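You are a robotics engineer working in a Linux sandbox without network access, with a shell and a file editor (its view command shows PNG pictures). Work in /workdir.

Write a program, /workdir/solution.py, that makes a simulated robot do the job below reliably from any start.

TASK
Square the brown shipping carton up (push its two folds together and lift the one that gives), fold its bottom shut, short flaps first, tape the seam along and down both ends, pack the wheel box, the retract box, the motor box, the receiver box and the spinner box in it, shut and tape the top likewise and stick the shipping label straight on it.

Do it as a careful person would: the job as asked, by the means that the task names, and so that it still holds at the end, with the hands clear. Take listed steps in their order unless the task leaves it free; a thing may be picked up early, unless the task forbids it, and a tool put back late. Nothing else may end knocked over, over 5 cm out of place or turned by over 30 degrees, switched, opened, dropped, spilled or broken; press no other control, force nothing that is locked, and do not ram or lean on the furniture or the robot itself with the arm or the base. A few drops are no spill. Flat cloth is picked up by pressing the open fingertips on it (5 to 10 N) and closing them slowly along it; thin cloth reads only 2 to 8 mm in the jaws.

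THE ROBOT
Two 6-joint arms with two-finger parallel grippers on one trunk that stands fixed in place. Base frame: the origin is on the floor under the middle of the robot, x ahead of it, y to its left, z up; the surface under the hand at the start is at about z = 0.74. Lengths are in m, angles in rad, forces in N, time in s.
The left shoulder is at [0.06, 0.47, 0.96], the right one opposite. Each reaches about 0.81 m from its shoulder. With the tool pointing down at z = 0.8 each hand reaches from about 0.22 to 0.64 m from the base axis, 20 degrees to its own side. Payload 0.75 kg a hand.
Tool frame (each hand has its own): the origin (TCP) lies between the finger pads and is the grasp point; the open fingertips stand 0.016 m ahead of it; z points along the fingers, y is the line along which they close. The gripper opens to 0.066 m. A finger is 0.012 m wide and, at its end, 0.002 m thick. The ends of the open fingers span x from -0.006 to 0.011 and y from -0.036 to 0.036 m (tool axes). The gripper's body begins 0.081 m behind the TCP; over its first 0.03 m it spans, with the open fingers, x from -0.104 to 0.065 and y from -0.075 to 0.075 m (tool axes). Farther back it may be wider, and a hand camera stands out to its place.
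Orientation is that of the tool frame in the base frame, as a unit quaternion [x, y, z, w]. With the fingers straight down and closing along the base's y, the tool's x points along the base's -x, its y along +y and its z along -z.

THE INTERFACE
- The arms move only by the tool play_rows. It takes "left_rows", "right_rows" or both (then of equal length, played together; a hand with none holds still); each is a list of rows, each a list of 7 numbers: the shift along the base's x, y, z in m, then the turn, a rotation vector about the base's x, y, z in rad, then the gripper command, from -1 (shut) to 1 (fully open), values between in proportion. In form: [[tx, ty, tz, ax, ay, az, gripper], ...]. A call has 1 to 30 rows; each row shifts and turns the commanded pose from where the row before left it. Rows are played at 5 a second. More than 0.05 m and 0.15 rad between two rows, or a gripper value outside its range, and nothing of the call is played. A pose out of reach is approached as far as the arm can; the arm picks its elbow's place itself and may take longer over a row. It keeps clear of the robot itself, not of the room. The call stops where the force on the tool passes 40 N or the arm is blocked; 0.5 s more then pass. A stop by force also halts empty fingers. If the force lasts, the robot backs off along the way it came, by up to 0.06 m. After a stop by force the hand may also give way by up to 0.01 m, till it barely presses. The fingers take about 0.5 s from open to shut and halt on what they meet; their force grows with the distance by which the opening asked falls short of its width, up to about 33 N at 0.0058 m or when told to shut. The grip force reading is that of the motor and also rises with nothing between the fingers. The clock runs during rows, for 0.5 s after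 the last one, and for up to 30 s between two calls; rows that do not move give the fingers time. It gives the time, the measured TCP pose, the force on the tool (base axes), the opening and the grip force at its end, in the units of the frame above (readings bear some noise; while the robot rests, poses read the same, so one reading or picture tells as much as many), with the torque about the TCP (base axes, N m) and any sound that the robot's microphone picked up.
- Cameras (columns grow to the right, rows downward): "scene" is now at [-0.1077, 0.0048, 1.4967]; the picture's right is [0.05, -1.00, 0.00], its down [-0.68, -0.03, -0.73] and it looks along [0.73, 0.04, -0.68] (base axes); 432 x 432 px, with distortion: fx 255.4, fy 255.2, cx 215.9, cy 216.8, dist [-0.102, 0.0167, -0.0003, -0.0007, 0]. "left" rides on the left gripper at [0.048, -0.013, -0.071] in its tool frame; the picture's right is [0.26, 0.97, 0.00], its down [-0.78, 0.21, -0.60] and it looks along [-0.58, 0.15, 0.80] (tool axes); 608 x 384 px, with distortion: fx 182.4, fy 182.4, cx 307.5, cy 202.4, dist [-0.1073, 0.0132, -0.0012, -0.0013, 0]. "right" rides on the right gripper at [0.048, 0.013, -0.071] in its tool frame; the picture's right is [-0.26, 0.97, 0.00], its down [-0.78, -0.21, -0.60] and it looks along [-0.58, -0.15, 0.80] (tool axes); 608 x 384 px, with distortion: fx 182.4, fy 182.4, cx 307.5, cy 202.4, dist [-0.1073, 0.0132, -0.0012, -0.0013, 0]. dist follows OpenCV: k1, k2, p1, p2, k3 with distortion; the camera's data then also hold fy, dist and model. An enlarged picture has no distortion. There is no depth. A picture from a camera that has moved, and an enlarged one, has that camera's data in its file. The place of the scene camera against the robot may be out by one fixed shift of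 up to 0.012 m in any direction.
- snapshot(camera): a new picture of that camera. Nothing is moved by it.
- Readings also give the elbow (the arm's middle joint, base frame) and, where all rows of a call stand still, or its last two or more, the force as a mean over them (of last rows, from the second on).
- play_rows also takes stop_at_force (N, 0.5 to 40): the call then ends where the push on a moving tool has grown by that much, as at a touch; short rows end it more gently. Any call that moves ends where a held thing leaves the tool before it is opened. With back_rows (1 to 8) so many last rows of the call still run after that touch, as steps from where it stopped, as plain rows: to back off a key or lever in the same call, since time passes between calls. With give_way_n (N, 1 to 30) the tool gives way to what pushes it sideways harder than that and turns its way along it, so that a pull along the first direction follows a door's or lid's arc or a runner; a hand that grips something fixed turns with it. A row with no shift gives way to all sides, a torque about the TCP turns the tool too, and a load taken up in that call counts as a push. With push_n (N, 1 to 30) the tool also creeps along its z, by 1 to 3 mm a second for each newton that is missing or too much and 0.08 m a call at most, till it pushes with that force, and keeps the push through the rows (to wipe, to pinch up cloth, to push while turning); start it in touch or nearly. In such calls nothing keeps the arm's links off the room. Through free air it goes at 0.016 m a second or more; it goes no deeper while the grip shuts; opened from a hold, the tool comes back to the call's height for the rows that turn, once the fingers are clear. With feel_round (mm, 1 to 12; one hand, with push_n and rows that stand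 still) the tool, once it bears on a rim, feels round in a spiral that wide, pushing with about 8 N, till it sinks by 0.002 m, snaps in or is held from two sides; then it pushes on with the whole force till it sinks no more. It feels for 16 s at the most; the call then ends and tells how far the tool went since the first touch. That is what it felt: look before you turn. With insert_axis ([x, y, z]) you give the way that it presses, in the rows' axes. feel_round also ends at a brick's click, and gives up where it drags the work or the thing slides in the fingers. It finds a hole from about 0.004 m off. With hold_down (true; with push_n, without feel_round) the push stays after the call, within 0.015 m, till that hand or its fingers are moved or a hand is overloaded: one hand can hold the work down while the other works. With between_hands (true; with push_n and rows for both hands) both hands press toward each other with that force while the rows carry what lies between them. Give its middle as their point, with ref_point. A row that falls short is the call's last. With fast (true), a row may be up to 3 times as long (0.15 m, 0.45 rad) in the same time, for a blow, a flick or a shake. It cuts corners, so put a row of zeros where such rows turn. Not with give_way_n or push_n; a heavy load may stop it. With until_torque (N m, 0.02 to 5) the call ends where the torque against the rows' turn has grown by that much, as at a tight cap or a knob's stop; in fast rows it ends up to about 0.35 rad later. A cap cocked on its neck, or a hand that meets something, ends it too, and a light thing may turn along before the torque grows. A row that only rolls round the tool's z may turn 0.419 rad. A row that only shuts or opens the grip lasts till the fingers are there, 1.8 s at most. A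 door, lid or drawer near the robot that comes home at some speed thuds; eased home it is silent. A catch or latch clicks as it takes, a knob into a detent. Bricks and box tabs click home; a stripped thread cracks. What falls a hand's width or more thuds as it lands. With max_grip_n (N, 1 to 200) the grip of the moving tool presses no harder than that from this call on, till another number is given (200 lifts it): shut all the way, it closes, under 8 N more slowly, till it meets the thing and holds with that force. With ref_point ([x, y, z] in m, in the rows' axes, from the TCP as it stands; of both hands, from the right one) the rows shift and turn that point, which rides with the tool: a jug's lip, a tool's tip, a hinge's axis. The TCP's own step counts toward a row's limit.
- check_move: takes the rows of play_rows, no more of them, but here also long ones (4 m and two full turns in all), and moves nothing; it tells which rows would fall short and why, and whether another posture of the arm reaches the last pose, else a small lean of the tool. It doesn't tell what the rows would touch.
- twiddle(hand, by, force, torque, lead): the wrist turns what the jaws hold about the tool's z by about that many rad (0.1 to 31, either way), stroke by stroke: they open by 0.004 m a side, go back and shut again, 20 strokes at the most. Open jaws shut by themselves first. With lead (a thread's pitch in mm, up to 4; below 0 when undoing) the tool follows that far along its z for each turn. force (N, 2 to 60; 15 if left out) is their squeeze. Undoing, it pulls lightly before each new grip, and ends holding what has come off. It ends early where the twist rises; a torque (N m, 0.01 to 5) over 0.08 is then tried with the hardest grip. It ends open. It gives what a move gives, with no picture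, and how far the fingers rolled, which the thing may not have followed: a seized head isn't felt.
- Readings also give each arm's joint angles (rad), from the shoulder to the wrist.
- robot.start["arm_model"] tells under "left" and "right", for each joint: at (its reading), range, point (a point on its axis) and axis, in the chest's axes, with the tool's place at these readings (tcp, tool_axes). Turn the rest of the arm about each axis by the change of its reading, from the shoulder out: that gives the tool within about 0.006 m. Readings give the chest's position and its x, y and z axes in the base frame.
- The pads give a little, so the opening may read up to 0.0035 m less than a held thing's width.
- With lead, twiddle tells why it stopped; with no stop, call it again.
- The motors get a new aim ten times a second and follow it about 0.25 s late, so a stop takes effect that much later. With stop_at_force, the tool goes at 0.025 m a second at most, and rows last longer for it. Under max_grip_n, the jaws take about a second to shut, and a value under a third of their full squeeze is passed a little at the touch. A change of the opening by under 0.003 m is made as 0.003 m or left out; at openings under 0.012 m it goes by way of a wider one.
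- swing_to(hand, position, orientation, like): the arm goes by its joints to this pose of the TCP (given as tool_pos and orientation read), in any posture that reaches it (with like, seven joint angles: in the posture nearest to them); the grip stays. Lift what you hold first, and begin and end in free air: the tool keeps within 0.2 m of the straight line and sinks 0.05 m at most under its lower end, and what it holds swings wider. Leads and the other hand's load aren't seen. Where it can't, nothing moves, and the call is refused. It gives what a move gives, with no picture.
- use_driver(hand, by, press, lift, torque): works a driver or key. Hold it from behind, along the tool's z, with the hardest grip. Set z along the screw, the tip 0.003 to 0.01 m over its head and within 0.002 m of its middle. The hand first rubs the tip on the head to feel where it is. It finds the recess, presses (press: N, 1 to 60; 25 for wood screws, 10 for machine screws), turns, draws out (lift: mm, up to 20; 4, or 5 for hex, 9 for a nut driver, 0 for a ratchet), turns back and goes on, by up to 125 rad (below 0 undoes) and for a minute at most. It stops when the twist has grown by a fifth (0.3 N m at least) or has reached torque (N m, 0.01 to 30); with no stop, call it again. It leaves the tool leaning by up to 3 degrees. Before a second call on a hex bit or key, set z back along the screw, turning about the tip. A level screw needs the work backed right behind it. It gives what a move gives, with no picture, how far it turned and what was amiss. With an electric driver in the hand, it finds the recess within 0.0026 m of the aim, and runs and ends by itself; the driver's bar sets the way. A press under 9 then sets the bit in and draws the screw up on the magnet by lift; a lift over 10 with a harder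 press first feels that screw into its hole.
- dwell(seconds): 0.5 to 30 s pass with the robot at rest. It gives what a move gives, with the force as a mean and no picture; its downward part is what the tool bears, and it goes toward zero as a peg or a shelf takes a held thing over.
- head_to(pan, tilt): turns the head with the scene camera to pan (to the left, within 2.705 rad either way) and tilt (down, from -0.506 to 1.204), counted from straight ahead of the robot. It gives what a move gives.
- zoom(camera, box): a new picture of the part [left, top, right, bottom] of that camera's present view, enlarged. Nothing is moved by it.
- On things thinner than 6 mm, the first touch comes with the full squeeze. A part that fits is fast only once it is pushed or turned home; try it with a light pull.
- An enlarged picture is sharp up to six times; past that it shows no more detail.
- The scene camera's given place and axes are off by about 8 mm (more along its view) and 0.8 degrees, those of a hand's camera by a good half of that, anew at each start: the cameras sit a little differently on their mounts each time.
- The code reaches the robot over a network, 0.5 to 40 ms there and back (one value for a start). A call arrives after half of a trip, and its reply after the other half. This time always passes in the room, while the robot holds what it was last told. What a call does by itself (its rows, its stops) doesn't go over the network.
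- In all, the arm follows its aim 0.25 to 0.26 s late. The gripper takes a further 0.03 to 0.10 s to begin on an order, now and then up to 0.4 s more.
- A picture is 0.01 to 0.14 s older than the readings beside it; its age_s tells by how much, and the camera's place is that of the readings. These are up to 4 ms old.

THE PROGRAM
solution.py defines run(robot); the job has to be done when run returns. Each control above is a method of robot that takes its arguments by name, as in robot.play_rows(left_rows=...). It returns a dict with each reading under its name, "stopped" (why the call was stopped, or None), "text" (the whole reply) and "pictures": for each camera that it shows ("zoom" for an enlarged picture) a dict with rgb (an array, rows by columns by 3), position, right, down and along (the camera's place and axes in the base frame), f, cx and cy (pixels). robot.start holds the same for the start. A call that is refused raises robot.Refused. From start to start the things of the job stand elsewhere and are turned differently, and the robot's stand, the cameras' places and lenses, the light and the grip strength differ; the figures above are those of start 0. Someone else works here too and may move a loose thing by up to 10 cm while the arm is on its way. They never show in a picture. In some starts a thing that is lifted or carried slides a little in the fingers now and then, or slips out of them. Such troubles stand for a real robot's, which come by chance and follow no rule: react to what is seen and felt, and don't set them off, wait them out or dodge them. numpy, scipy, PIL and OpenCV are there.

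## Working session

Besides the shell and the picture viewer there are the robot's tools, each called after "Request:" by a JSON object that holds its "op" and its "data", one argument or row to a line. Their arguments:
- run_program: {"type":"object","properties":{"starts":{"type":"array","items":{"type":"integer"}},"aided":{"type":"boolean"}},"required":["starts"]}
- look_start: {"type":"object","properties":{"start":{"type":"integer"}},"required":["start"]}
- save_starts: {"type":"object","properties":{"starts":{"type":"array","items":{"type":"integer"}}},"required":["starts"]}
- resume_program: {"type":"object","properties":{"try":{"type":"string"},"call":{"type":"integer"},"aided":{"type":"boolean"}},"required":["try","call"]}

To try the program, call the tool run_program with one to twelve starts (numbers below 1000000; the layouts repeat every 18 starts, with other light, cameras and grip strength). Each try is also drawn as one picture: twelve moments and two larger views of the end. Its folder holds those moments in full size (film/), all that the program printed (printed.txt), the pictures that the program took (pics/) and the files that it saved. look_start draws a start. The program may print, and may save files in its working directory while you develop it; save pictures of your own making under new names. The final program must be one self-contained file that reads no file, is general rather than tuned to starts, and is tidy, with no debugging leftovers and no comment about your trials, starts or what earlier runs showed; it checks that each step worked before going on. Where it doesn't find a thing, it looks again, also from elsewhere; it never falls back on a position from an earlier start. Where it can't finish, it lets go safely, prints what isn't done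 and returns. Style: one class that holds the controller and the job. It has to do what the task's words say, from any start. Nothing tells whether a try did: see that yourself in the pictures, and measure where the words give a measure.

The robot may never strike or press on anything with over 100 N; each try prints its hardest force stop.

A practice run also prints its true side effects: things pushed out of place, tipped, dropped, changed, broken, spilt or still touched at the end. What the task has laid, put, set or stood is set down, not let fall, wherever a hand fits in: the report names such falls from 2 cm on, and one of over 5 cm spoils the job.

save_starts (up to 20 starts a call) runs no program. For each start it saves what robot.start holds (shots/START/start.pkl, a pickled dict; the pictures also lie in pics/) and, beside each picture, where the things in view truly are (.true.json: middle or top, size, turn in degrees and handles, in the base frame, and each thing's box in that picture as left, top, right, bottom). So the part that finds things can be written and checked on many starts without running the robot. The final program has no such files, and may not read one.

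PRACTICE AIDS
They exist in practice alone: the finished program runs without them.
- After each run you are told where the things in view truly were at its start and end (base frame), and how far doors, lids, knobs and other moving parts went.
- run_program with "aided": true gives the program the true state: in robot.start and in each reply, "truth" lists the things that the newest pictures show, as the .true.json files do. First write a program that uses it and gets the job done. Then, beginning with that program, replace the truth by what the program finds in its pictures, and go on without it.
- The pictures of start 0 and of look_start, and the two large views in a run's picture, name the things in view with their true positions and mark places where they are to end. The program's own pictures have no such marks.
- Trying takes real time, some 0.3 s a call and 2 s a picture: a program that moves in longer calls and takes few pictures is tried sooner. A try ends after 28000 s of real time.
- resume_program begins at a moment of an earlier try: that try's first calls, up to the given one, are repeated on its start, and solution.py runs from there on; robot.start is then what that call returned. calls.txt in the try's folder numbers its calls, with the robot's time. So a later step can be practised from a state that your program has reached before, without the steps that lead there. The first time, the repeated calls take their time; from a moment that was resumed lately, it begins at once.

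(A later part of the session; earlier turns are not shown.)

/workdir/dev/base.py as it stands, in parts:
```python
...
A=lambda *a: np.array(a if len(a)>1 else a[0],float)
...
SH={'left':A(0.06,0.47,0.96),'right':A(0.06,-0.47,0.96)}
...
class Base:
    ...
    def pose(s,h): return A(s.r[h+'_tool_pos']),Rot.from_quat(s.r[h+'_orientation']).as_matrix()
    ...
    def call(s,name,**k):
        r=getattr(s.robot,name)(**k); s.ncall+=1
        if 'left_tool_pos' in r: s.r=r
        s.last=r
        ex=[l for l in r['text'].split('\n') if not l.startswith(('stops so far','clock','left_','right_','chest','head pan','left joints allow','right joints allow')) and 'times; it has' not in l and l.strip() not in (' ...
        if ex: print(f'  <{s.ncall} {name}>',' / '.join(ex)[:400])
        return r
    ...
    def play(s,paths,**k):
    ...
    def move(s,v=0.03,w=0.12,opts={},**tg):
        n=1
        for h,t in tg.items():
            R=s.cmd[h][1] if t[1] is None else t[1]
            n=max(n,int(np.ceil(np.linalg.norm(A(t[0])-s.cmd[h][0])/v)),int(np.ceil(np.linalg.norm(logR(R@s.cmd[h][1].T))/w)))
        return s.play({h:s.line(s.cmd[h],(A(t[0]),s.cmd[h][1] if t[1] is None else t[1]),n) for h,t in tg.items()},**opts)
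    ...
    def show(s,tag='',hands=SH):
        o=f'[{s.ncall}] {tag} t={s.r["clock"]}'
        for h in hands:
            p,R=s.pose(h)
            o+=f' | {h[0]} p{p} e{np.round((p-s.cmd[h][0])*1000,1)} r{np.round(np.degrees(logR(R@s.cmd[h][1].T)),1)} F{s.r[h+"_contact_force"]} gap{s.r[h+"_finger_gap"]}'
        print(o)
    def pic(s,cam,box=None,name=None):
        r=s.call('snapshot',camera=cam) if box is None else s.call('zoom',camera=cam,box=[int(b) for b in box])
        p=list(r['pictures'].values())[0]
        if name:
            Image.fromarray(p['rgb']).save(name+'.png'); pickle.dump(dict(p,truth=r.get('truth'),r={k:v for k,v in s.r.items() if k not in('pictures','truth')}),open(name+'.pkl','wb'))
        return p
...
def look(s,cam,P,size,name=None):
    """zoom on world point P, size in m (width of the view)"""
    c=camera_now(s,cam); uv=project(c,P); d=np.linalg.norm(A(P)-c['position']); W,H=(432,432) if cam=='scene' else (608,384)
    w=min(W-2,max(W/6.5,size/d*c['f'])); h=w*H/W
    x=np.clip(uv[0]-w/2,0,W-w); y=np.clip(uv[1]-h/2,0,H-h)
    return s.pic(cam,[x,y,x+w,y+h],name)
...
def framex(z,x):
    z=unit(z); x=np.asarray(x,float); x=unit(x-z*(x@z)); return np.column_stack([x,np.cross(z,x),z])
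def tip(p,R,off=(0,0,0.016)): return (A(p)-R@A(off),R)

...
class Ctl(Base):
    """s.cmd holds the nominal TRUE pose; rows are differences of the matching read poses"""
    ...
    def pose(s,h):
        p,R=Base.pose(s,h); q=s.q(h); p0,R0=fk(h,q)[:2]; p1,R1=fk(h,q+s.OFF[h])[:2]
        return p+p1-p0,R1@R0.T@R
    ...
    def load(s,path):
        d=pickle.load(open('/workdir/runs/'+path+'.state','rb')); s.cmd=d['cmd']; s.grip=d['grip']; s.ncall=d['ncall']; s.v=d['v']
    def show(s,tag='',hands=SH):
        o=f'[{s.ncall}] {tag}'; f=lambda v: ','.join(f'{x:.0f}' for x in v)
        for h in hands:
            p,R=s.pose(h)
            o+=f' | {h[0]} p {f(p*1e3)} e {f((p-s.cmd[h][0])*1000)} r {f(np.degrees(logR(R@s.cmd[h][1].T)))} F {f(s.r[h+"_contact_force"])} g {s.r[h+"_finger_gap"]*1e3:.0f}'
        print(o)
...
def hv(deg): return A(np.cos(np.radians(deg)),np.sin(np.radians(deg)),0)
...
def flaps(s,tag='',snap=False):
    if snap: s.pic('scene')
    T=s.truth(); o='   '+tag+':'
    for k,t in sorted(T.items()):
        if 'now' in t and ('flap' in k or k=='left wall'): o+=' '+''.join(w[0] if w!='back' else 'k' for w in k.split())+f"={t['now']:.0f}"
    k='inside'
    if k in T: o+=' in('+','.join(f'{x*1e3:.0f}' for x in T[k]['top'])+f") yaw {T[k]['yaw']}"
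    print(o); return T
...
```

View /workdir/view/a.png

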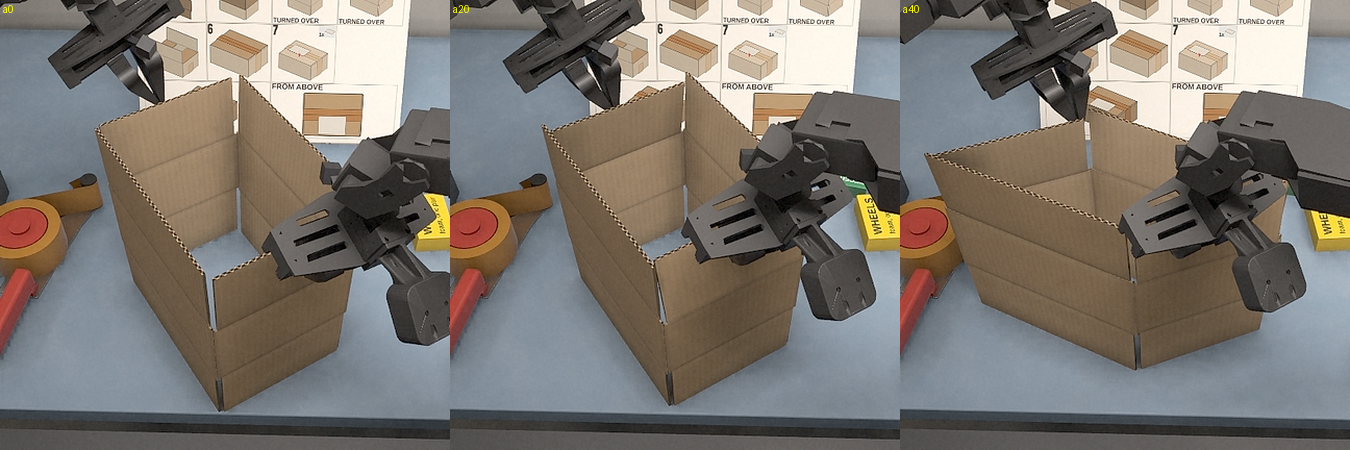

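```bash
cd /workdir; ls; ls dev runs; cat dev/base.py
```

```text
__pycache__
dev
pics
runs
shots
solution.py
start0
view
dev:
base.py
calib.pkl
calib.py
calib2.py
dry.py
e1.py
e10.py
e11.py
e12.py
e13.py
e14.py
e2.py
e3.py
e4.py
e5.py
e6.py
e7.py
e8.py
e9.py
kin.py
last.sh
lay.py
mk.sh
mont.py
rect.py
st.py
sysid.py
sysid2.py

runs:
002_start0
003_start0
004_start5
005_start5
006_start5
007_start23
007_start5
008_start5
009_start5
010_start5
011_start5
012_start23
012_start41
012_start5
013_start23
013_start5
014_start5
015_start5
016_start5
017_start5
018_start5
019_start5
020_start5
021_start5
import numpy as np, cv2, time, pickle, os
from PIL import Image
from scipy.spatial.transform import Rotation as Rot, Slerp
np.set_printoptions(precision=4, suppress=True, linewidth=200)
A=lambda *a: np.array(a if len(a)>1 else a[0],float)
def unit(v): v=np.asarray(v,float); return v/np.linalg.norm(v)
def rotv(v): return Rot.from_rotvec(v).as_matrix()
def Rx(d): return rotv([np.radians(d),0,0])
def Ry(d): return rotv([0,np.radians(d),0])
def Rz(d): return rotv([0,0,np.radians(d)])
def logR(R): return Rot.from_matrix(R).as_rotvec()
def frame(z,y):
    z=unit(z); y=np.asarray(y,float); y=unit(y-z*(y@z)); return np.column_stack([np.cross(y,z),y,z])
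DOWN=frame([0,0,-1],[0,1,0])
SH={'left':A(0.06,0.47,0.96),'right':A(0.06,-0.47,0.96)}
SG={'left':-1,'right':1}
LO=A(-3.054,-1.815,0.035,-3.054,-1.8326,-3.054); HI=A(3.054,1.2217,3.1067,3.054,2.199,3.054)
def fk(h,q):
    s=SG[h]; r=lambda ax,a: rotv(np.array(ax)*a)
    R=r([0,0,s],q[0])@r([0,1,0],q[1]); el=SH[h]+R@A(0.0596,0,0.3)
    R=R@r([0,1,0],q[2]); w=el+R@A(0,0,0.3)
    R=R@r([0,0,s],q[3])@r([0,1,0],q[4])@r([0,0,s],q[5])
    return w+R@A(0,0,0.2),R,el,w
def ik(h,p,R):
    """both wrist branches, elbow up"""
    s=SG[h]; w=p-R[:,2]*0.2-SH[h]; a=np.hypot(0.0596,0.3); d=np.linalg.norm(w); off=np.arctan2(0.0596,0.3)
    if d>a+0.3-1e-4 or d<0.05: return []
    q0=np.arctan2(w[1],w[0]); el=np.arctan2(np.hypot(w[0],w[1]),w[2])
    q1=el-np.arccos((a*a+d*d-0.09)/(2*a*d))-off
    q2=np.pi-np.arccos((a*a+0.09-d*d)/(2*a*0.3))+off
    M=(rotv([0,0,q0])@rotv([0,q1+q2,0])).T@R
    b=np.arccos(np.clip(M[2,2],-1,1)); out=[]
    for g in (1,-1):
        out.append(A(s*q0,q1,q2,s*np.arctan2(g*M[1,2],g*M[0,2]),g*b,s*np.arctan2(g*M[2,1],-g*M[2,0])))
    return out
def margin(q): return float(np.min(np.minimum(q-LO,HI-q)))
class Base:
    def __init__(s,robot):
        s.robot=robot; s.r=robot.start; s.cmd={}; s.grip={}; s.n=0; s.ncall=0; s.log=[]
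        for h in SH:
            s.cmd[h]=s.pose(h); s.grip[h]=1.0
    def pose(s,h): return A(s.r[h+'_tool_pos']),Rot.from_quat(s.r[h+'_orientation']).as_matrix()
    def q(s,h): return np.delete(A(s.r[h+'_joint angles']),2)
    def call(s,name,**k):
        r=getattr(s.robot,name)(**k); s.ncall+=1
        if 'left_tool_pos' in r: s.r=r
        s.last=r
        ex=[l for l in r['text'].split('\n') if not l.startswith(('stops so far','clock','left_','right_','chest','head pan','left joints allow','right joints allow')) and 'times; it has' not in l and l.strip() not in ('','taken')]
        if ex: print(f'  <{s.ncall} {name}>',' / '.join(ex)[:400])
        return r
    def rows(s,h,path,g=None):
        p,R=s.cmd[h]; out=[]
        for e in path:
            gg=e[2] if len(e)>2 else (s.grip[h] if g is None else g)
            out.append([*map(float,e[0]-p),*map(float,logR(e[1]@R.T)),float(gg)]); p,R=e[0],e[1]
        return out
    def line(s,a,b,n):
        d=logR(b[1]@a[1].T)
        return [(a[0]+(b[0]-a[0])*t,rotv(d*t)@a[1]) for t in np.arange(1,n+1)/n]
    def play(s,paths,**k):
        n=max(len(p) for p in paths.values())
        paths={h:list(p)+[p[-1]]*(n-len(p)) for h,p in paths.items()}
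        for i in range(0,n,30):
            r=s.call('play_rows',**{h+'_rows':s.rows(h,p[i:i+30]) for h,p in paths.items()},**k)
            for h,p in paths.items():
                e=p[i:i+30][-1]; s.cmd[h]=(e[0],e[1])
                if len(e)>2: s.grip[h]=e[2]
            s.log.append(({h:s.cmd[h] for h in SH},{k:v for k,v in r.items() if k not in('pictures','text')}))
            if r['stopped'] or 'out of reach' in r['text']:
                print('STOP',r['stopped'])
                for h in paths: s.cmd[h]=s.pose(h)
                break
        return r
    def move(s,v=0.03,w=0.12,opts={},**tg):
        n=1
        for h,t in tg.items():
            R=s.cmd[h][1] if t[1] is None else t[1]
            n=max(n,int(np.ceil(np.linalg.norm(A(t[0])-s.cmd[h][0])/v)),int(np.ceil(np.linalg.norm(logR(R@s.cmd[h][1].T))/w)))
        return s.play({h:s.line(s.cmd[h],(A(t[0]),s.cmd[h][1] if t[1] is None else t[1]),n) for h,t in tg.items()},**opts)
    def setgrip(s,n=1,opts={},**g):
        return s.play({h:[(*s.cmd[h],x)]*n for h,x in g.items()},**opts)
    def show(s,tag='',hands=SH):
        o=f'[{s.ncall}] {tag} t={s.r["clock"]}'
        for h in hands:
            p,R=s.pose(h)
            o+=f' | {h[0]} p{p} e{np.round((p-s.cmd[h][0])*1000,1)} r{np.round(np.degrees(logR(R@s.cmd[h][1].T)),1)} F{s.r[h+"_contact_force"]} gap{s.r[h+"_finger_gap"]}'
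        print(o)
    def pic(s,cam,box=None,name=None):
        r=s.call('snapshot',camera=cam) if box is None else s.call('zoom',camera=cam,box=[int(b) for b in box])
        p=list(r['pictures'].values())[0]
        if name:
            Image.fromarray(p['rgb']).save(name+'.png'); pickle.dump(dict(p,truth=r.get('truth'),r={k:v for k,v in s.r.items() if k not in('pictures','truth')}),open(name+'.pkl','wb'))
        return p
    def truth(s): return {t['name'].replace('brown shipping carton ',''):t for t in s.last.get('truth',[])}
def project(c,P):
    P=np.asarray(P,float)-c['position']; x=P@c['right']/(P@c['along']); y=P@c['down']/(P@c['along'])
    if 'dist' in c:
        k1,k2,p1,p2,k3=c['dist']; r=x*x+y*y; f=1+k1*r+k2*r*r+k3*r**3
        x,y=x*f+2*p1*x*y+p2*(r+2*x*x),y*f+p1*(r+2*y*y)+2*p2*x*y
    return np.stack([c['cx']+c['f']*x,c['cy']+c.get('fy',c['f'])*y],-1)
def rays(c,uv):
    uv=np.asarray(uv,float); x0=(uv[...,0]-c['cx'])/c['f']; y0=(uv[...,1]-c['cy'])/c.get('fy',c['f']); x,y=x0,y0
    if 'dist' in c:
        k1,k2,p1,p2,k3=c['dist']
        for _ in range(25):
            r=x*x+y*y; f=1+k1*r+k2*r*r+k3*r**3
            x,y=(x0-2*p1*x*y-p2*(r+2*x*x))/f,(y0-p1*(r+2*y*y)-2*p2*x*y)/f
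    return x[...,None]*c['right']+y[...,None]*c['down']+c['along']
def onplane(c,uv,z):
    d=rays(c,uv); return c['position']+d*((z-c['position'][2])/d[...,2])[...,None]
def look(s,cam,P,size,name=None):
    """zoom on world point P, size in m (width of the view)"""
    c=camera_now(s,cam); uv=project(c,P); d=np.linalg.norm(A(P)-c['position']); W,H=(432,432) if cam=='scene' else (608,384)
    w=min(W-2,max(W/6.5,size/d*c['f'])); h=w*H/W
    x=np.clip(uv[0]-w/2,0,W-w); y=np.clip(uv[1]-h/2,0,H-h)
    return s.pic(cam,[x,y,x+w,y+h],name)
MOUNT={'left':dict(position=A(0.048,-0.013,-0.071),right=A(0.26,0.966,0),down=A(-0.776,0.209,-0.596),along=A(-0.576,0.155,0.803)),
       'right':dict(position=A(0.048,0.013,-0.071),right=A(-0.26,0.966,0),down=A(-0.776,-0.209,-0.596),along=A(-0.576,-0.155,0.803))}
def camera_now(s,cam):
    if cam=='scene':
        pan,tilt=s.r['head pan, tilt']; R=rotv([0,0,pan])@rotv([0,tilt,0])
        if not hasattr(s,'scene') or s.scene[0]!=(pan,tilt): s.scene=((pan,tilt),s.pic('scene'))
        return s.scene[1]
    p,R=s.pose(cam); m=MOUNT[cam]
    return dict(position=p+R@m['position'],right=R@m['right'],down=R@m['down'],along=R@m['along'],f=182.4,cx=307.5,cy=202.4,dist=[-0.1073,0.0132,-0.0012,-0.0013,0])
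def carton(s,tag='',snap=True,name=None):
    if snap: s.pic('scene',name=name)
    T=s.truth(); o=tag+':'
    for k,t in T.items():
        if 'now' in t: o+=' '+''.join(w[0] if w!='back' else 'k' for w in k.split())+f"={t['now']:.0f}"
    for k in ('brown shipping carton','inside'):
        if k in T: o+=f' {k[-6:]}'+str({a:b for a,b in T[k].items() if a in('centre','top','yaw','tilt')})
    print(o); return T
def framex(z,x):
    z=unit(z); x=np.asarray(x,float); x=unit(x-z*(x@z)); return np.column_stack([x,np.cross(z,x),z])
def tip(p,R,off=(0,0,0.016)): return (A(p)-R@A(off),R)

UP=[True]
def best_q(h,p,R,near):
    c=[q for q in ik(h,A(p),R) if margin(q)>0.02]
    if UP[0]: c=[q for q in c if q[4]>0] or c
    return min(c,key=lambda q:np.abs(q-near).sum()) if c else None
def jpath(h,q0,q1,v=0.04,w=0.13):
    ts=np.linspace(0,1,41); P=[fk(h,q0+(q1-q0)*t) for t in ts]
    d=max(max(np.linalg.norm(a[0]-b[0])/v,np.linalg.norm(logR(a[1]@b[1].T))/w) for a,b in zip(P,P[1:]))
    n=max(1,int(np.ceil(d*40)))
    return [fk(h,q0+(q1-q0)*t)[:2] for t in np.arange(1,n+1)/n]
def jmove(s,v=0.04,**tg):
    paths={}
    for h,t in tg.items():
        q0=best_q(h,*s.cmd[h],s.q(h)); q1=best_q(h,t[0],t[1],q0) if isinstance(t,tuple) else t
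        if q1 is None: raise RuntimeError(f'unreachable {h} {t}')
        paths[h]=jpath(h,q0,q1,v)
    return s.play(paths)
def jac(h,q):
    p,R=fk(h,q)[:2]; J=np.zeros((6,6))
    for i in range(6):
        d=np.zeros(6); d[i]=1e-6; p2,R2=fk(h,q+d)[:2]; J[:3,i]=(p2-p)/1e-6; J[3:,i]=logR(R2@R.T)/1e-6
    return J
class Ctl(Base):
    """s.cmd holds the nominal TRUE pose; rows are differences of the matching read poses"""
    OFF={'left':A(-7,14,-22,-3,35,25)/1e3,'right':A(-21,3,-13,50,32,-77)/1e3}
    def qtrue(s,h): return s.q(h)+s.OFF[h]
    def pose(s,h):
        p,R=Base.pose(s,h); q=s.q(h); p0,R0=fk(h,q)[:2]; p1,R1=fk(h,q+s.OFF[h])[:2]
        return p+p1-p0,R1@R0.T@R
    def rows(s,h,path,g=None):
        q=s.qtrue(h); out=[]; prev=None
        for e in [s.cmd[h]]+list(path):
            q2=best_q(h,e[0],e[1],q)
            if q2 is None: raise RuntimeError(f'unreachable {h} {e[0]} z{e[1][:,2]} {ik(h,e[0],e[1])}')
            q=q2; p,R=fk(h,q-s.OFF[h])[:2]
            if prev is not None: out.append([*map(float,p-prev[0]),*map(float,logR(R@prev[1].T)),float(e[2] if len(e)>2 else s.grip[h])])
            prev=p,R
        return out
    def settle(s,*hands,tol=0.0015,rtol=0.012,n=4,gain=0.8):
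        for i in range(n):
            rows={}
            for h in hands:
                p,R=s.pose(h); d=s.cmd[h][0]-p; w=logR(s.cmd[h][1]@R.T)
                if np.linalg.norm(d)>tol or np.linalg.norm(w)>rtol:
                    d=d*gain; w=w*gain; d*=min(1,0.04/np.linalg.norm(d)); w*=min(1,0.12/np.linalg.norm(w))
                    rows[h+'_rows']=[[*map(float,d),*map(float,w),s.grip[h]]]
            if not rows: return
            s.call('play_rows',**rows)
    def swing(s,h,p,R,like=None):
        q=best_q(h,A(p),R,s.qtrue(h) if like is None else like); pr,Rr=fk(h,q-s.OFF[h])[:2]
        s.call('swing_to',hand=h,position=list(map(float,pr)),orientation=list(map(float,Rot.from_matrix(Rr).as_quat())),like=list(map(float,np.insert(q-s.OFF[h],2,0)))); s.cmd[h]=(A(p),R)
    def save(s,name):
        pickle.dump(dict(cmd=s.cmd,grip=s.grip,ncall=s.ncall,v=getattr(s,'v',{}),r=dict({k:v for k,v in s.r.items() if k not in('pictures','text')},truth=s.last.get('truth'))),open(name+'.state','wb')); print('SAVED',name,s.ncall)
    def load(s,path):
        d=pickle.load(open('/workdir/runs/'+path+'.state','rb')); s.cmd=d['cmd']; s.grip=d['grip']; s.ncall=d['ncall']; s.v=d['v']
    def show(s,tag='',hands=SH):
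        o=f'[{s.ncall}] {tag}'; f=lambda v: ','.join(f'{x:.0f}' for x in v)
        for h in hands:
            p,R=s.pose(h)
            o+=f' | {h[0]} p {f(p*1e3)} e {f((p-s.cmd[h][0])*1000)} r {f(np.degrees(logR(R@s.cmd[h][1].T)))} F {f(s.r[h+"_contact_force"])} g {s.r[h+"_finger_gap"]*1e3:.0f}'
        print(o)
def carton(s,tag='',snap=False,name=None):
    if snap: s.pic('scene',name=name)
    T=s.truth(); o='   '+tag+':'
    for k,t in sorted(T.items()):
        if 'now' in t and (abs(t['now'])>0.5): o+=' '+''.join(w[0] if w!='back' else 'k' for w in k.split())+f"={t['now']:.0f}"
    for k in ('brown shipping carton','inside'):
        if k in T: o+=f' {k[-6:]} '+' '.join(str(b) for a,b in T[k].items() if a in('centre','top','yaw','tilt'))
    print(o); return T
def finish(): print(' '*3000)
def variant(): return int(os.getcwd().split('start')[-1].split('_')[0].split('/')[0])//18
def hv(deg): return A(np.cos(np.radians(deg)),np.sin(np.radians(deg)),0)
Z=A(0,0,1)
def pan(s,tag='',snap=True):
    if snap: s.pic('scene')
    T=s.truth(); o='   '+tag+':'
    for k,t in sorted(T.items()):
        if 'now' in t: o+=' '+''.join(w[0] if w!='back' else 'k' for w in k.split())+f"={t['now']:.0f}"+('('+','.join(f'{x*1e3:.0f}' for x in t['centre'])+')' if 'wall' in k else '')
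    k='brown shipping carton'
    if k in T: o+=' fw('+','.join(f'{x*1e3:.0f}' for x in T[k]['centre'])+f") yaw {T[k]['yaw']} tilt {T[k]['tilt']}"
    print(o); return T
def run(robot):
    import traceback
    try: main(robot)
    except Exception: print(('DRY ' if 'dry' in os.getcwd() else '')+traceback.format_exc()[-700:])
    finish()
def flaps(s,tag='',snap=False):
    if snap: s.pic('scene')
    T=s.truth(); o='   '+tag+':'
    for k,t in sorted(T.items()):
        if 'now' in t and ('flap' in k or k=='left wall'): o+=' '+''.join(w[0] if w!='back' else 'k' for w in k.split())+f"={t['now']:.0f}"
    k='inside'
    if k in T: o+=' in('+','.join(f'{x*1e3:.0f}' for x in T[k]['top'])+f") yaw {T[k]['yaw']}"
    print(o); return T
def tool(lean,x=None,y=None):
    """lean: horizontal vector from tip toward wrist, its length in degrees"""
    a=np.linalg.norm(lean); z=-(Z*np.cos(np.radians(a))+(lean/a if a else 0)*np.sin(np.radians(a)))
    return framex(z,x) if x is not None else frame(z,y)
def boxpts(x,y,z,step=0.015):
    g=[np.linspace(a,b,max(2,int((b-a)/step)+1)) for a,b in (x,y,z)]; P=np.stack(np.meshgrid(*g,indexing='ij'),-1).reshape(-1,3); return P
GRIP=np.vstack([boxpts((-0.025,0.025),(-0.075,0.075),(-0.111,-0.081)),boxpts((-0.104,-0.06),(-0.022,0.022),(-0.13,-0.085)),boxpts((0.03,0.065),(-0.03,0.03),(-0.095,-0.06)),boxpts((-0.032,0.032),(-0.032,0.032),(-0.22,-0.11))])
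def armpts(h,q,gap=0.0):
    p,R,el,w=fk(h,q); F=np.vstack([boxpts((-0.006-k*0.2,0.011+k*0.2),(sg*gap/2-0.003-k*0.3*(sg<0),sg*gap/2+0.003+k*0.3*(sg>0)),(0.016-k,0.0161-k)) for sg in(-1,1) for k in np.arange(0,0.1,0.015)])
    u=unit(el-w); a=unit(np.cross(u,Z)); b=np.cross(u,a)
    C=np.array([w+u*t+0.03*(a*np.cos(f)+b*np.sin(f)) for t in np.arange(0,0.31,0.02) for f in np.arange(8)*np.pi/4])
    return np.vstack([p+np.vstack([GRIP,F])@R.T,C])
```

```bash
cd /workdir; cat dev/st.py; cat dev/e14.py; cat dev/e11.py; cat dev/mk.sh dev/last.sh dev/mont.py
```

```text
def longpose(c,d,zh,al,r=0.057,off=0.004,sl=0.0):
    o={}; w=np.cross(Z,d); a=np.radians(al)
    for h,k in (('left',1),('right',-1)):
        e=w*k; R=tool(e*38,x=-d) if k>0 else tool(e*30-d*18,y=-d)
        if k<0 and R[2,0]<0: R=R@Rz(180)
        o[h]=tip(c+d*sl+e*(0.085-r*np.sin(a)+off*np.cos(a))+Z*(zh+r*np.cos(a)+off*np.sin(a)),R,(0.003,0,0.016))
    return o
def arc(s,f,a0,a1,hands=SH,**k):
    n=max(1,int(abs(a1-a0)/10)); P=[f(a,**k) for a in np.linspace(a0,a1,n+1)[1:]]
    s.play({h:[p[h] for p in P] for h in hands})
DRY='dry' in os.getcwd()
def main(robot):
    s=Ctl(robot); s.load('018_start5/short'); s.cmd={h:s.pose(h) for h in SH}
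    c0=A(0.379,0.036,0); c=A(0.39,0.05,0); psi=35
    def hold(c,psi,z):
        d=hv(psi); w=np.cross(Z,d); return tip(c+w*0.087+Z*z,tool(d*10,x=-d))
    s.grip['left']=0.2
    jmove(s,right=(A(0.33,-0.25,1.08),DOWN),left=hold(c0,90,1.04)); s.settle('left',tol=0.003); s.move(left=hold(c0,90,0.982)); s.setgrip(3,left=-1); s.show('g')
    s.move(left=hold(c0,90,1.025)); s.pic('scene'); flaps(s,'up')
    for t in (0.33,0.66,1): s.move(left=hold(c0*(1-t)+c*t,90+(psi-90)*t,1.025))
    s.move(v=0.012,left=hold(c,psi,0.982)); s.setgrip(3,left=0.2); s.move(left=hold(c,psi,1.06)); T=flaps(s,'turned',True)
    d=hv(psi)
    if not DRY: c=A(T['inside']['top'])*A(1,1,0); d=hv(T['inside']['yaw']+180)
    s.v=dict(c=c,d=d); s.grip['left']=-1; s.grip['right']=0.3
    lp=lambda al,**k: longpose(c,d,0.9267,al,**k)
    jmove(s,**lp(0,r=0.115,off=0.035)); s.move(**lp(0,off=0.025)); s.settle(*SH,tol=0.003); s.save('pre_long'); flaps(s,'',True)
    for a0,a1 in ((0,10),(10,20),(20,40),(40,60),(60,80),(80,100)):
        arc(s,lp,a0,a1); s.show(a1); flaps(s)
        if a1 in (20,60,100): look(s,'scene',c+Z*0.9,0.5,f'a{a1}'); s.pic('scene')
    s.save('long')
def main(robot):
    s=Ctl(robot); s.grip['left']=s.grip['right']=0.5; s.ncall=63
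    c=A(0.382,0.034,0); zh=0.9227; e={'left':hv(90),'right':hv(-90)}
    def short(al,r=0.06,off=0.012,t=20):
        o={}
        for h in SH:
            a=np.radians(al); R=framex(-Z*np.cos(np.radians(t))-e[h]*np.sin(np.radians(t)),-e[h])
            p=c+e[h]*(0.12-r*np.sin(a)+off*np.cos(a))+Z*(zh+r*np.cos(a)+off*np.sin(a))
            o[h]=tip(p,R,(0.008,0,0.016))
        return o
    s.move(**{h:(s.cmd[h][0]+Z*0.045,None) for h in SH}); s.grip['left']=s.grip['right']=-1
    jmove(s,**short(0,0.12,0.025)); s.move(**short(0,0.06,0.02)); s.settle(*SH); s.show('pre'); flaps(s,'0',True); s.save('pre_short')
    def arc(a0,a1,**k):
        n=max(1,int(abs(a1-a0)/10)); P=[short(a,**k) for a in np.linspace(a0,a1,n+1)[1:]]
        s.play({h:[p[h] for p in P] for h in SH})
    arc(0,45,off=0.004); s.show('45'); flaps(s); arc(45,0,off=0.01); flaps(s,'rel')
    for top in (90,110,135):
        arc(0 if top==90 else 30,top,off=0.004); s.show(top); flaps(s,'',True)
        if top==135: look(s,'scene',A(0.4,0.0,0.87),0.6,'a1')
        arc(top,30,off=0.015); flaps(s,'rel')
    s.move(**short(0,0.13,0.02)); flaps(s,'free',True); look(s,'scene',A(0.4,0.0,0.87),0.6,'a2'); s.save('short')
#!/bin/bash
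cat "$@" > /workdir/solution.py
python3 -m py_compile /workdir/solution.py
#!/bin/bash
# usage: last.sh [cols width pics...]  prints all tries of the last call
n=$(ls /workdir/runs | tail -1 | cut -d_ -f1)
for d in $(ls -d /workdir/runs/${n}_* | sort -V); do echo "== $d"; grep -v '^ *$' $d/printed.txt | cut -c1-200; done
true
import sys,glob
from PIL import Image, ImageDraw
import numpy as np
# usage: mont.py cols width files...
cols=int(sys.argv[1]); w=int(sys.argv[2]); fs=sys.argv[3:]
ims=[]
for f in fs:
    m=Image.open(f).convert('RGB'); a=np.asarray(m)/255.; m=Image.fromarray((a**0.7*255).astype('uint8'))
    m=m.resize((w,int(m.height*w/m.width)),Image.LANCZOS); ImageDraw.Draw(m).text((3,3),f.split('/')[-1][:-4],fill=(255,255,0)); ims.append(m)
rows=[ims[i:i+cols] for i in range(0,len(ims),cols)]
H=sum(max(m.height for m in r) for r in rows)
W=Image.new('RGB',(w*min(cols,len(ims)),H)); y=0
for r in rows:
    for i,m in enumerate(r): W.paste(m,(i*w,y))
    y+=max(m.height for m in r)
W.save('/workdir/view/a.png')
```

```bash
cd /workdir; ls runs/021_start5; cat runs/021_start5/printed.txt | grep -v '^ *$' | cut -c1-200; python3 dev/mont.py 2 600 runs/021_start5/a20.png runs/021_start5/a60.png && echo ok
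```

```text
a20.pkl
a20.png
a60.pkl
a60.png
calls.txt
film
film.png
pics
pre_long.state
printed.txt
solution.py
[91] g | l p 293,38,998 e 1,-0,-0 r 0,0,0 F 3,-5,3 g 2 | r p 333,-249,1090 e 3,1,10 r 1,3,1 F 5,5,1 g 0
   up: kbf=-3 fbf=-3 ftf=1 lbf=70 lw=87 rbf=68 in(379,37,956) yaw -90.0
   turned: kbf=-3 fbf=-0 ftf=1 lbf=70 lw=88 rbf=68 in(389,51,921) yaw -144.0
SAVED pre_long 104
   : kbf=-3 fbf=-0 ftf=1 lbf=70 lw=88 rbf=68 in(389,51,921) yaw -144.0
[106] 10 | l p 336,127,990 e -3,3,-6 r 1,0,0 F -6,8,0 g 0 | r p 446,-33,994 e 8,-9,-1 r -1,0,-1 F -6,-9,0 g 43
   : kbf=3 fbf=6 ftf=0 lbf=70 lw=90 rbf=68 in(386,50,921) yaw -146.0
[107] 20 | l p 342,121,990 e -3,4,-5 r 1,0,0 F -9,12,2 g 0 | r p 453,-35,993 e 21,-19,0 r -1,-1,-2 F 5,-4,3 g 43
   : kbf=6 fbf=6 ftf=-1 lbf=70 lw=90 rbf=68 in(390,43,921) yaw -147.0
[111] 40 | l p 351,109,981 e -4,7,-5 r 1,1,0 F -13,18,8 g 0 | r p 470,-43,988 e 48,-41,4 r -1,-3,-5 F 8,-11,5 g 43
   : kbf=6 fbf=6 ftf=-5 lbf=70 lw=90 rbf=68 in(400,32,921) yaw -146.0
  <112 play_rows> stopped in row 2 (right hand): the arm was blocked; the commanded pose is now the measured one
STOP stopped in row 2 (right hand): the arm was blocked; the commanded pose is now the measured one
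[112] 60 | l p 359,97,981 e 0,0,0 r 0,0,0 F -1,1,3 g 0 | r p 486,-57,980 e 0,0,0 r 0,0,0 F -3,-4,-3 g 43
   : kbf=3 fbf=6 ftf=-5 lbf=70 lw=90 rbf=68 in(411,20,921) yaw -144.0
ile "solution.py", line 271, in main
    arc(s,lp,a0,a1); s.show(a1); flaps(s)
    ~~~^^^^^^^^^^^^
  File "solution.py", line 253, in arc
    s.play({h:[p[h] for p in P] for h in hands})
    ~~~~~~^^^^^^^^^^^^^^^^^^^^^^^^^^^^^^^^^^^^^^
  File "solution.py", line 64, in play
    r=s.call('play_rows',**{h+'_rows':s.rows(h,p[i:i+30]) for h,p in paths.items()},**k)
  File "solution.py", line 45, in call
    r=getattr(s.robot,name)(**k); s.ncall+=1
           ~~~~~~~~~~~~^^
Refused: row 1 steps farther than a row can; nothing moved
ok
```

View /workdir/view/a.png

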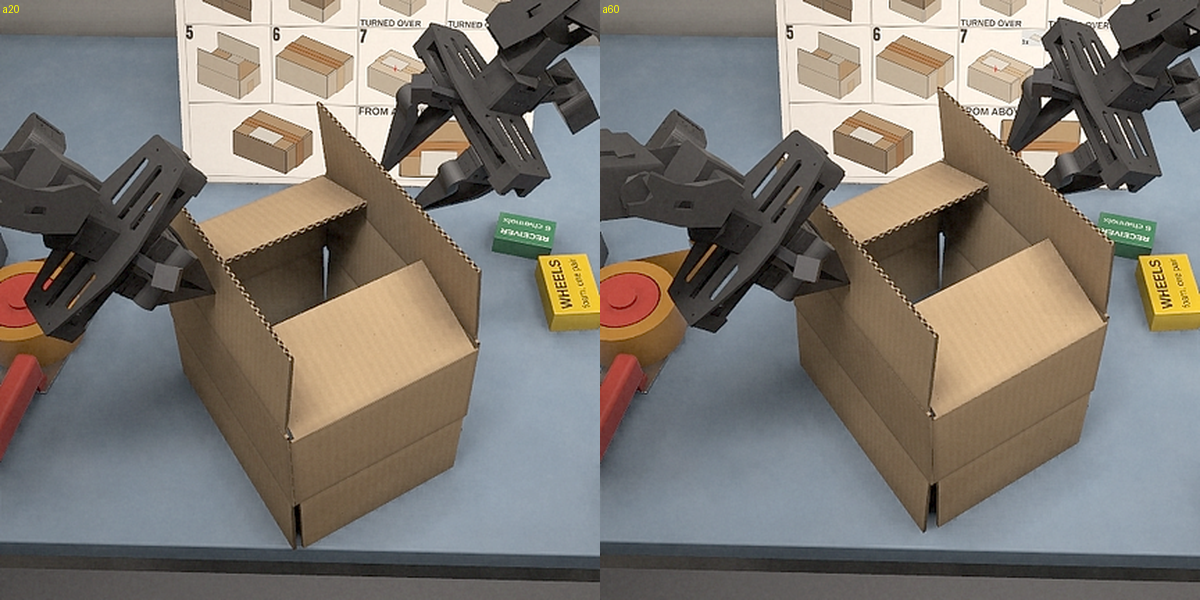

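```bash
cd /workdir; cat dev/dry.py; cat > dev/e15.py <<'E'
def main(robot):
    s=Ctl(robot); s.load('018_start5/short'); s.cmd={h:s.pose(h) for h in SH}
    c=A(0.379,0.036,0); zh=0.9227; e={'left':hv(90),'right':hv(-90)}
    def short(al,r=0.06,off=0.012,t=20):
        o={}
        for h in SH:
            a=np.radians(al); R=framex(-Z*np.cos(np.radians(t))-e[h]*np.sin(np.radians(t)),-e[h])
            p=c+e[h]*(0.12-r*np.sin(a)+off*np.cos(a))+Z*(zh+r*np.cos(a)+off*np.sin(a))
            o[h]=tip(p,R,(0.008,0,0.016))
        return o
    def arc(a0,a1,**k):
        n=max(1,int(abs(a1-a0)/10)); P=[short(a,**k) for a in np.linspace(a0,a1,n+1)[1:]]
        s.play({h:[p[h] for p in P] for h in SH})
    s.move(**short(40,off=0.015)); flaps(s,'0',True)
    arc(40,130,off=0.004); s.show(130); flaps(s); s.call('dwell',seconds=20); flaps(s,'dw'); arc(130,40,off=0.015); flaps(s,'rel'); s.call('dwell',seconds=10); flaps(s,'rel10')
    for i in range(3):
        arc(40,130,off=0.004); flaps(s); arc(130,40,off=0.015); flaps(s,'rel')
    arc(40,130,off=0.004)
    for al,t in ((140,10),(150,0),(160,-8),(170,-15)):
        s.move(v=0.012,**short(al,r=0.045,off=0.004,t=t)); s.show(al); flaps(s)
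    look(s,'scene',A(0.4,0.0,0.9),0.6,'a1'); s.pic('scene')
    s.move(**short(130,off=0.004)); arc(130,40,off=0.015); flaps(s,'rel')
E
dev/mk.sh dev/base.py dev/st.py dev/e15.py
```

```text
# kinematic dry run of solution.py: ideal tracking, static truth
import sys,runpy,pickle,numpy as np,os
from scipy.spatial.transform import Rotation as Rot
os.makedirs('/tmp/dry_start5',exist_ok=True); os.chdir('/tmp/dry_start5')
G=runpy.run_path('/workdir/solution.py'); ik,fk,margin=G['ik'],G['fk'],G['margin']
class Mock:
    Refused=RuntimeError
    def __init__(m,path):
        st=pickle.load(open('/workdir/shots/5/start.pkl','rb')); m.pics=st['pictures']; m.r={k:v for k,v in st.items()}
        if path: d=pickle.load(open('/workdir/runs/'+path+'.state','rb')); m.r.update(d.get('r',{}))
        m.start=dict(m.r); m.n=0; m.worst=(9,0)
    def rep(m,**k): m.n+=1; return dict(m.r,text='',stopped=None,**k)
    def put(m,h,p,R,near=None):
        q=np.delete(m.r[h+'_joint angles'],2) if near is None else near; c=ik(h,p,R)
        if not c: print('DRY unreachable',m.n,h,p); return
        q2=min(c,key=lambda x:np.abs(x-q).sum())
        if margin(q2)<0.05 or (near is None and np.abs(q2-q).max()>0.7): print('DRY',m.n,h,'q',q.round(2),q2.round(2))
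        m.r[h+'_joint angles']=list(np.insert(q2,2,0)); m.r[h+'_tool_pos']=list(p); m.r[h+'_orientation']=list(Rot.from_matrix(R).as_quat())
    def check(m):
        from scipy.spatial import cKDTree
        P={h:G['armpts'](h,np.delete(m.r[h+'_joint angles'],2)+G['Ctl'].OFF[h],m.r[h+'_finger_gap']) for h in('left','right')}
        d=cKDTree(P['left']).query(P['right'])[0].min()
        if d<0.025 and (m.worst[0]>d+0.005 or m.worst[1]!=m.n): print('DRY near',m.n,round(d,3)); m.worst=(d,m.n)
    def play_rows(m,**k):
        for i in range(30):
            for h,r in [(h,k[h+'_rows'][i]) for h in('left','right') if len(k.get(h+'_rows',[]))>i]:
                if np.linalg.norm(r[:3])>0.05 or np.linalg.norm(r[3:6])>0.15: print('DRY long row',m.n,h,np.round(r,3))
                m.put(h,np.array(m.r[h+'_tool_pos'])+r[:3],Rot.from_rotvec(r[3:6]).as_matrix()@Rot.from_quat(m.r[h+'_orientation']).as_matrix())
                m.r[h+'_finger_gap']=max(0.004,(r[6]+1)*0.033)
                m.check()
        return m.rep()
    def swing_to(m,hand,position,orientation,like): m.put(hand,np.array(position),Rot.from_quat(orientation).as_matrix(),np.delete(like,2)); return m.rep()
    def snapshot(m,camera): return dict(m.rep(),pictures={camera:m.pics[camera]})
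    def zoom(m,camera,box): return dict(m.rep(),pictures={'zoom':m.pics[camera]})
    def __getattr__(m,n): return lambda **k:m.rep()
import builtins; P=builtins.print
builtins.print=lambda *a,**k: P(*a,**k) if a and str(a[0]).startswith('DRY') else None
G['run'](Mock(sys.argv[1] if len(sys.argv)>1 else None)); P('dry ok')
```

Request:
{"op": "resume_program", "data": {
  "try": "018_start5",
  "call": 86,
  "aided": true
}}

```text
start 5: the program ran to its end; ended at 157 s after 22 calls; force stops 0; side effects: none; picture: runs/022_start5/film.png
truly, at the start (base frame, m): wheel box middle [0.549, -0.226, 0.755], turned 5.0 degrees; brown shipping carton inside top [0.39, 0.105, 0.828], turned -90.0 degrees; retract box middle [0.455, -0.412, 0.756], turned -5.0 degrees; motor box middle [0.296, -0.28, 0.76], turned 18.0 degrees; receiver box middle [0.636, -0.187, 0.752], turned 76.0 degrees; spinner box middle [0.356, -0.363, 0.761], turned -173.0 degrees; shipping label middle [0.52, 0.465, 0.815], turned -90.0 degrees; brown shipping carton left wall middle [0.435, 0.14, 0.749], turned to 2.0 degrees (shut 90.0, open 0.0); brown shipping carton left bottom flap middle [0.345, 0.14, 0.749], turned to 0.0 degrees (shut 90.0, open 0.0); brown shipping carton front bottom flap middle [0.341, 0.105, 0.742], turned to 0.0 degrees (shut 90.0, open 0.0); brown shipping carton left top flap middle [0.525, 0.14, 0.749], turned to 0.0 degrees (shut 90.0, open 0.0); red tape gun middle [0.454, 0.33, 0.769], turned 0.0 degrees; brown shipping carton back bottom flap middle [0.341, -0.065, 0.752], turned to 0.0 degrees (shut 90.0, open 0.0); brown shipping carton back wall middle [0.435, -0.065, 0.752], turned to 178.0 degrees (shut 90.0, open 0.0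); brown shipping carton back top flap middle [0.529, -0.065, 0.752], turned to 0.0 degrees (shut 90.0, open 0.0); label feeder middle [0.546, 0.465, 0.777], turned -90.0 degrees
truly, at the end (base frame, m): brown shipping carton middle [0.286, 0.038, 0.876], turned -90.0 degrees; wheel box middle [0.549, -0.226, 0.755], turned 5.0 degrees; brown shipping carton inside top [0.373, 0.038, 0.921], turned -90.0 degrees; retract box middle [0.455, -0.412, 0.756], turned -5.0 degrees; motor box middle [0.296, -0.28, 0.76], turned 18.0 degrees; receiver box middle [0.636, -0.187, 0.752], turned 76.0 degrees; spinner box middle [0.356, -0.363, 0.761], turned -173.0 degrees; shipping label middle [0.52, 0.465, 0.815], turned -90.0 degrees; brown shipping carton right bottom flap middle [0.375, -0.044, 0.918], turned to 96.6 degrees (shut 90.0, open 0.0); brown shipping carton left bottom flap middle [0.371, 0.114, 0.919], turned to 96.2 degrees (shut 90.0, open 0.0); brown shipping carton right wall middle [0.374, -0.087, 0.876], turned to 87.7 degrees (shut 90.0, open 0.0); brown shipping carton left wall middle [0.372, 0.157, 0.876], turned to 87.7 degrees (shut 90.0, open 0.0); brown shipping carton back bottom flap middle [0.462, 0.032, 0.97], turned to -2.8 degrees (shut 90.0, open 0.0); brown shipping carton front bottom flap middle [0.286, 0.038, 0.97], turned to -0.4 degrees (shut 90.0, open 0.0); brown shipping carton back wall middle [0.46, 0.032, 0.876], turned to 92.3 degrees (shut 90.0, open 0.0); brown shipping carton right top flap middle [0.373, -0.086, 0.787], turned to 1.0 degrees (shut 90.0, open 0.0)
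truly, parts that move: brown shipping carton left wall turns from 90 (shut) to 0 (open) degrees: 2 at the start, 2 to 88 on the way, 87.7 at the end; brown shipping carton left bottom flap turns from 90 (shut) to 0 (open) degrees: 0 at the start, 0 to 166.4 on the way, 96.2 at the end; brown shipping carton front bottom flap turns from 90 (shut) to 0 (open) degrees: 0 at the start, -0.4 to 0 on the way, -0.4 at the end; brown shipping carton left top flap turns from 90 (shut) to 0 (open) degrees: 0 at the start, -1.3 to 0 on the way, -1.2 at the end; brown shipping carton back bottom flap turns from 90 (shut) to 0 (open) degrees: 0 at the start, -2.8 to 0 on the way, -2.8 at the end; brown shipping carton back wall turns from 90 (shut) to 0 (open) degrees: 178 at the start, 92 to 178 on the way, 92.3 at the end; brown shipping carton back top flap turns from 90 (shut) to 0 (open) degrees: 0 at the start, 0 to 0 on the way, 0 at the end; brown shipping carton right bottom flap turns from 90 (shut) to 0 (open) degrees: 68.1 at the start, 68.1 to 167.2 on the way, 96.6 at the end
```

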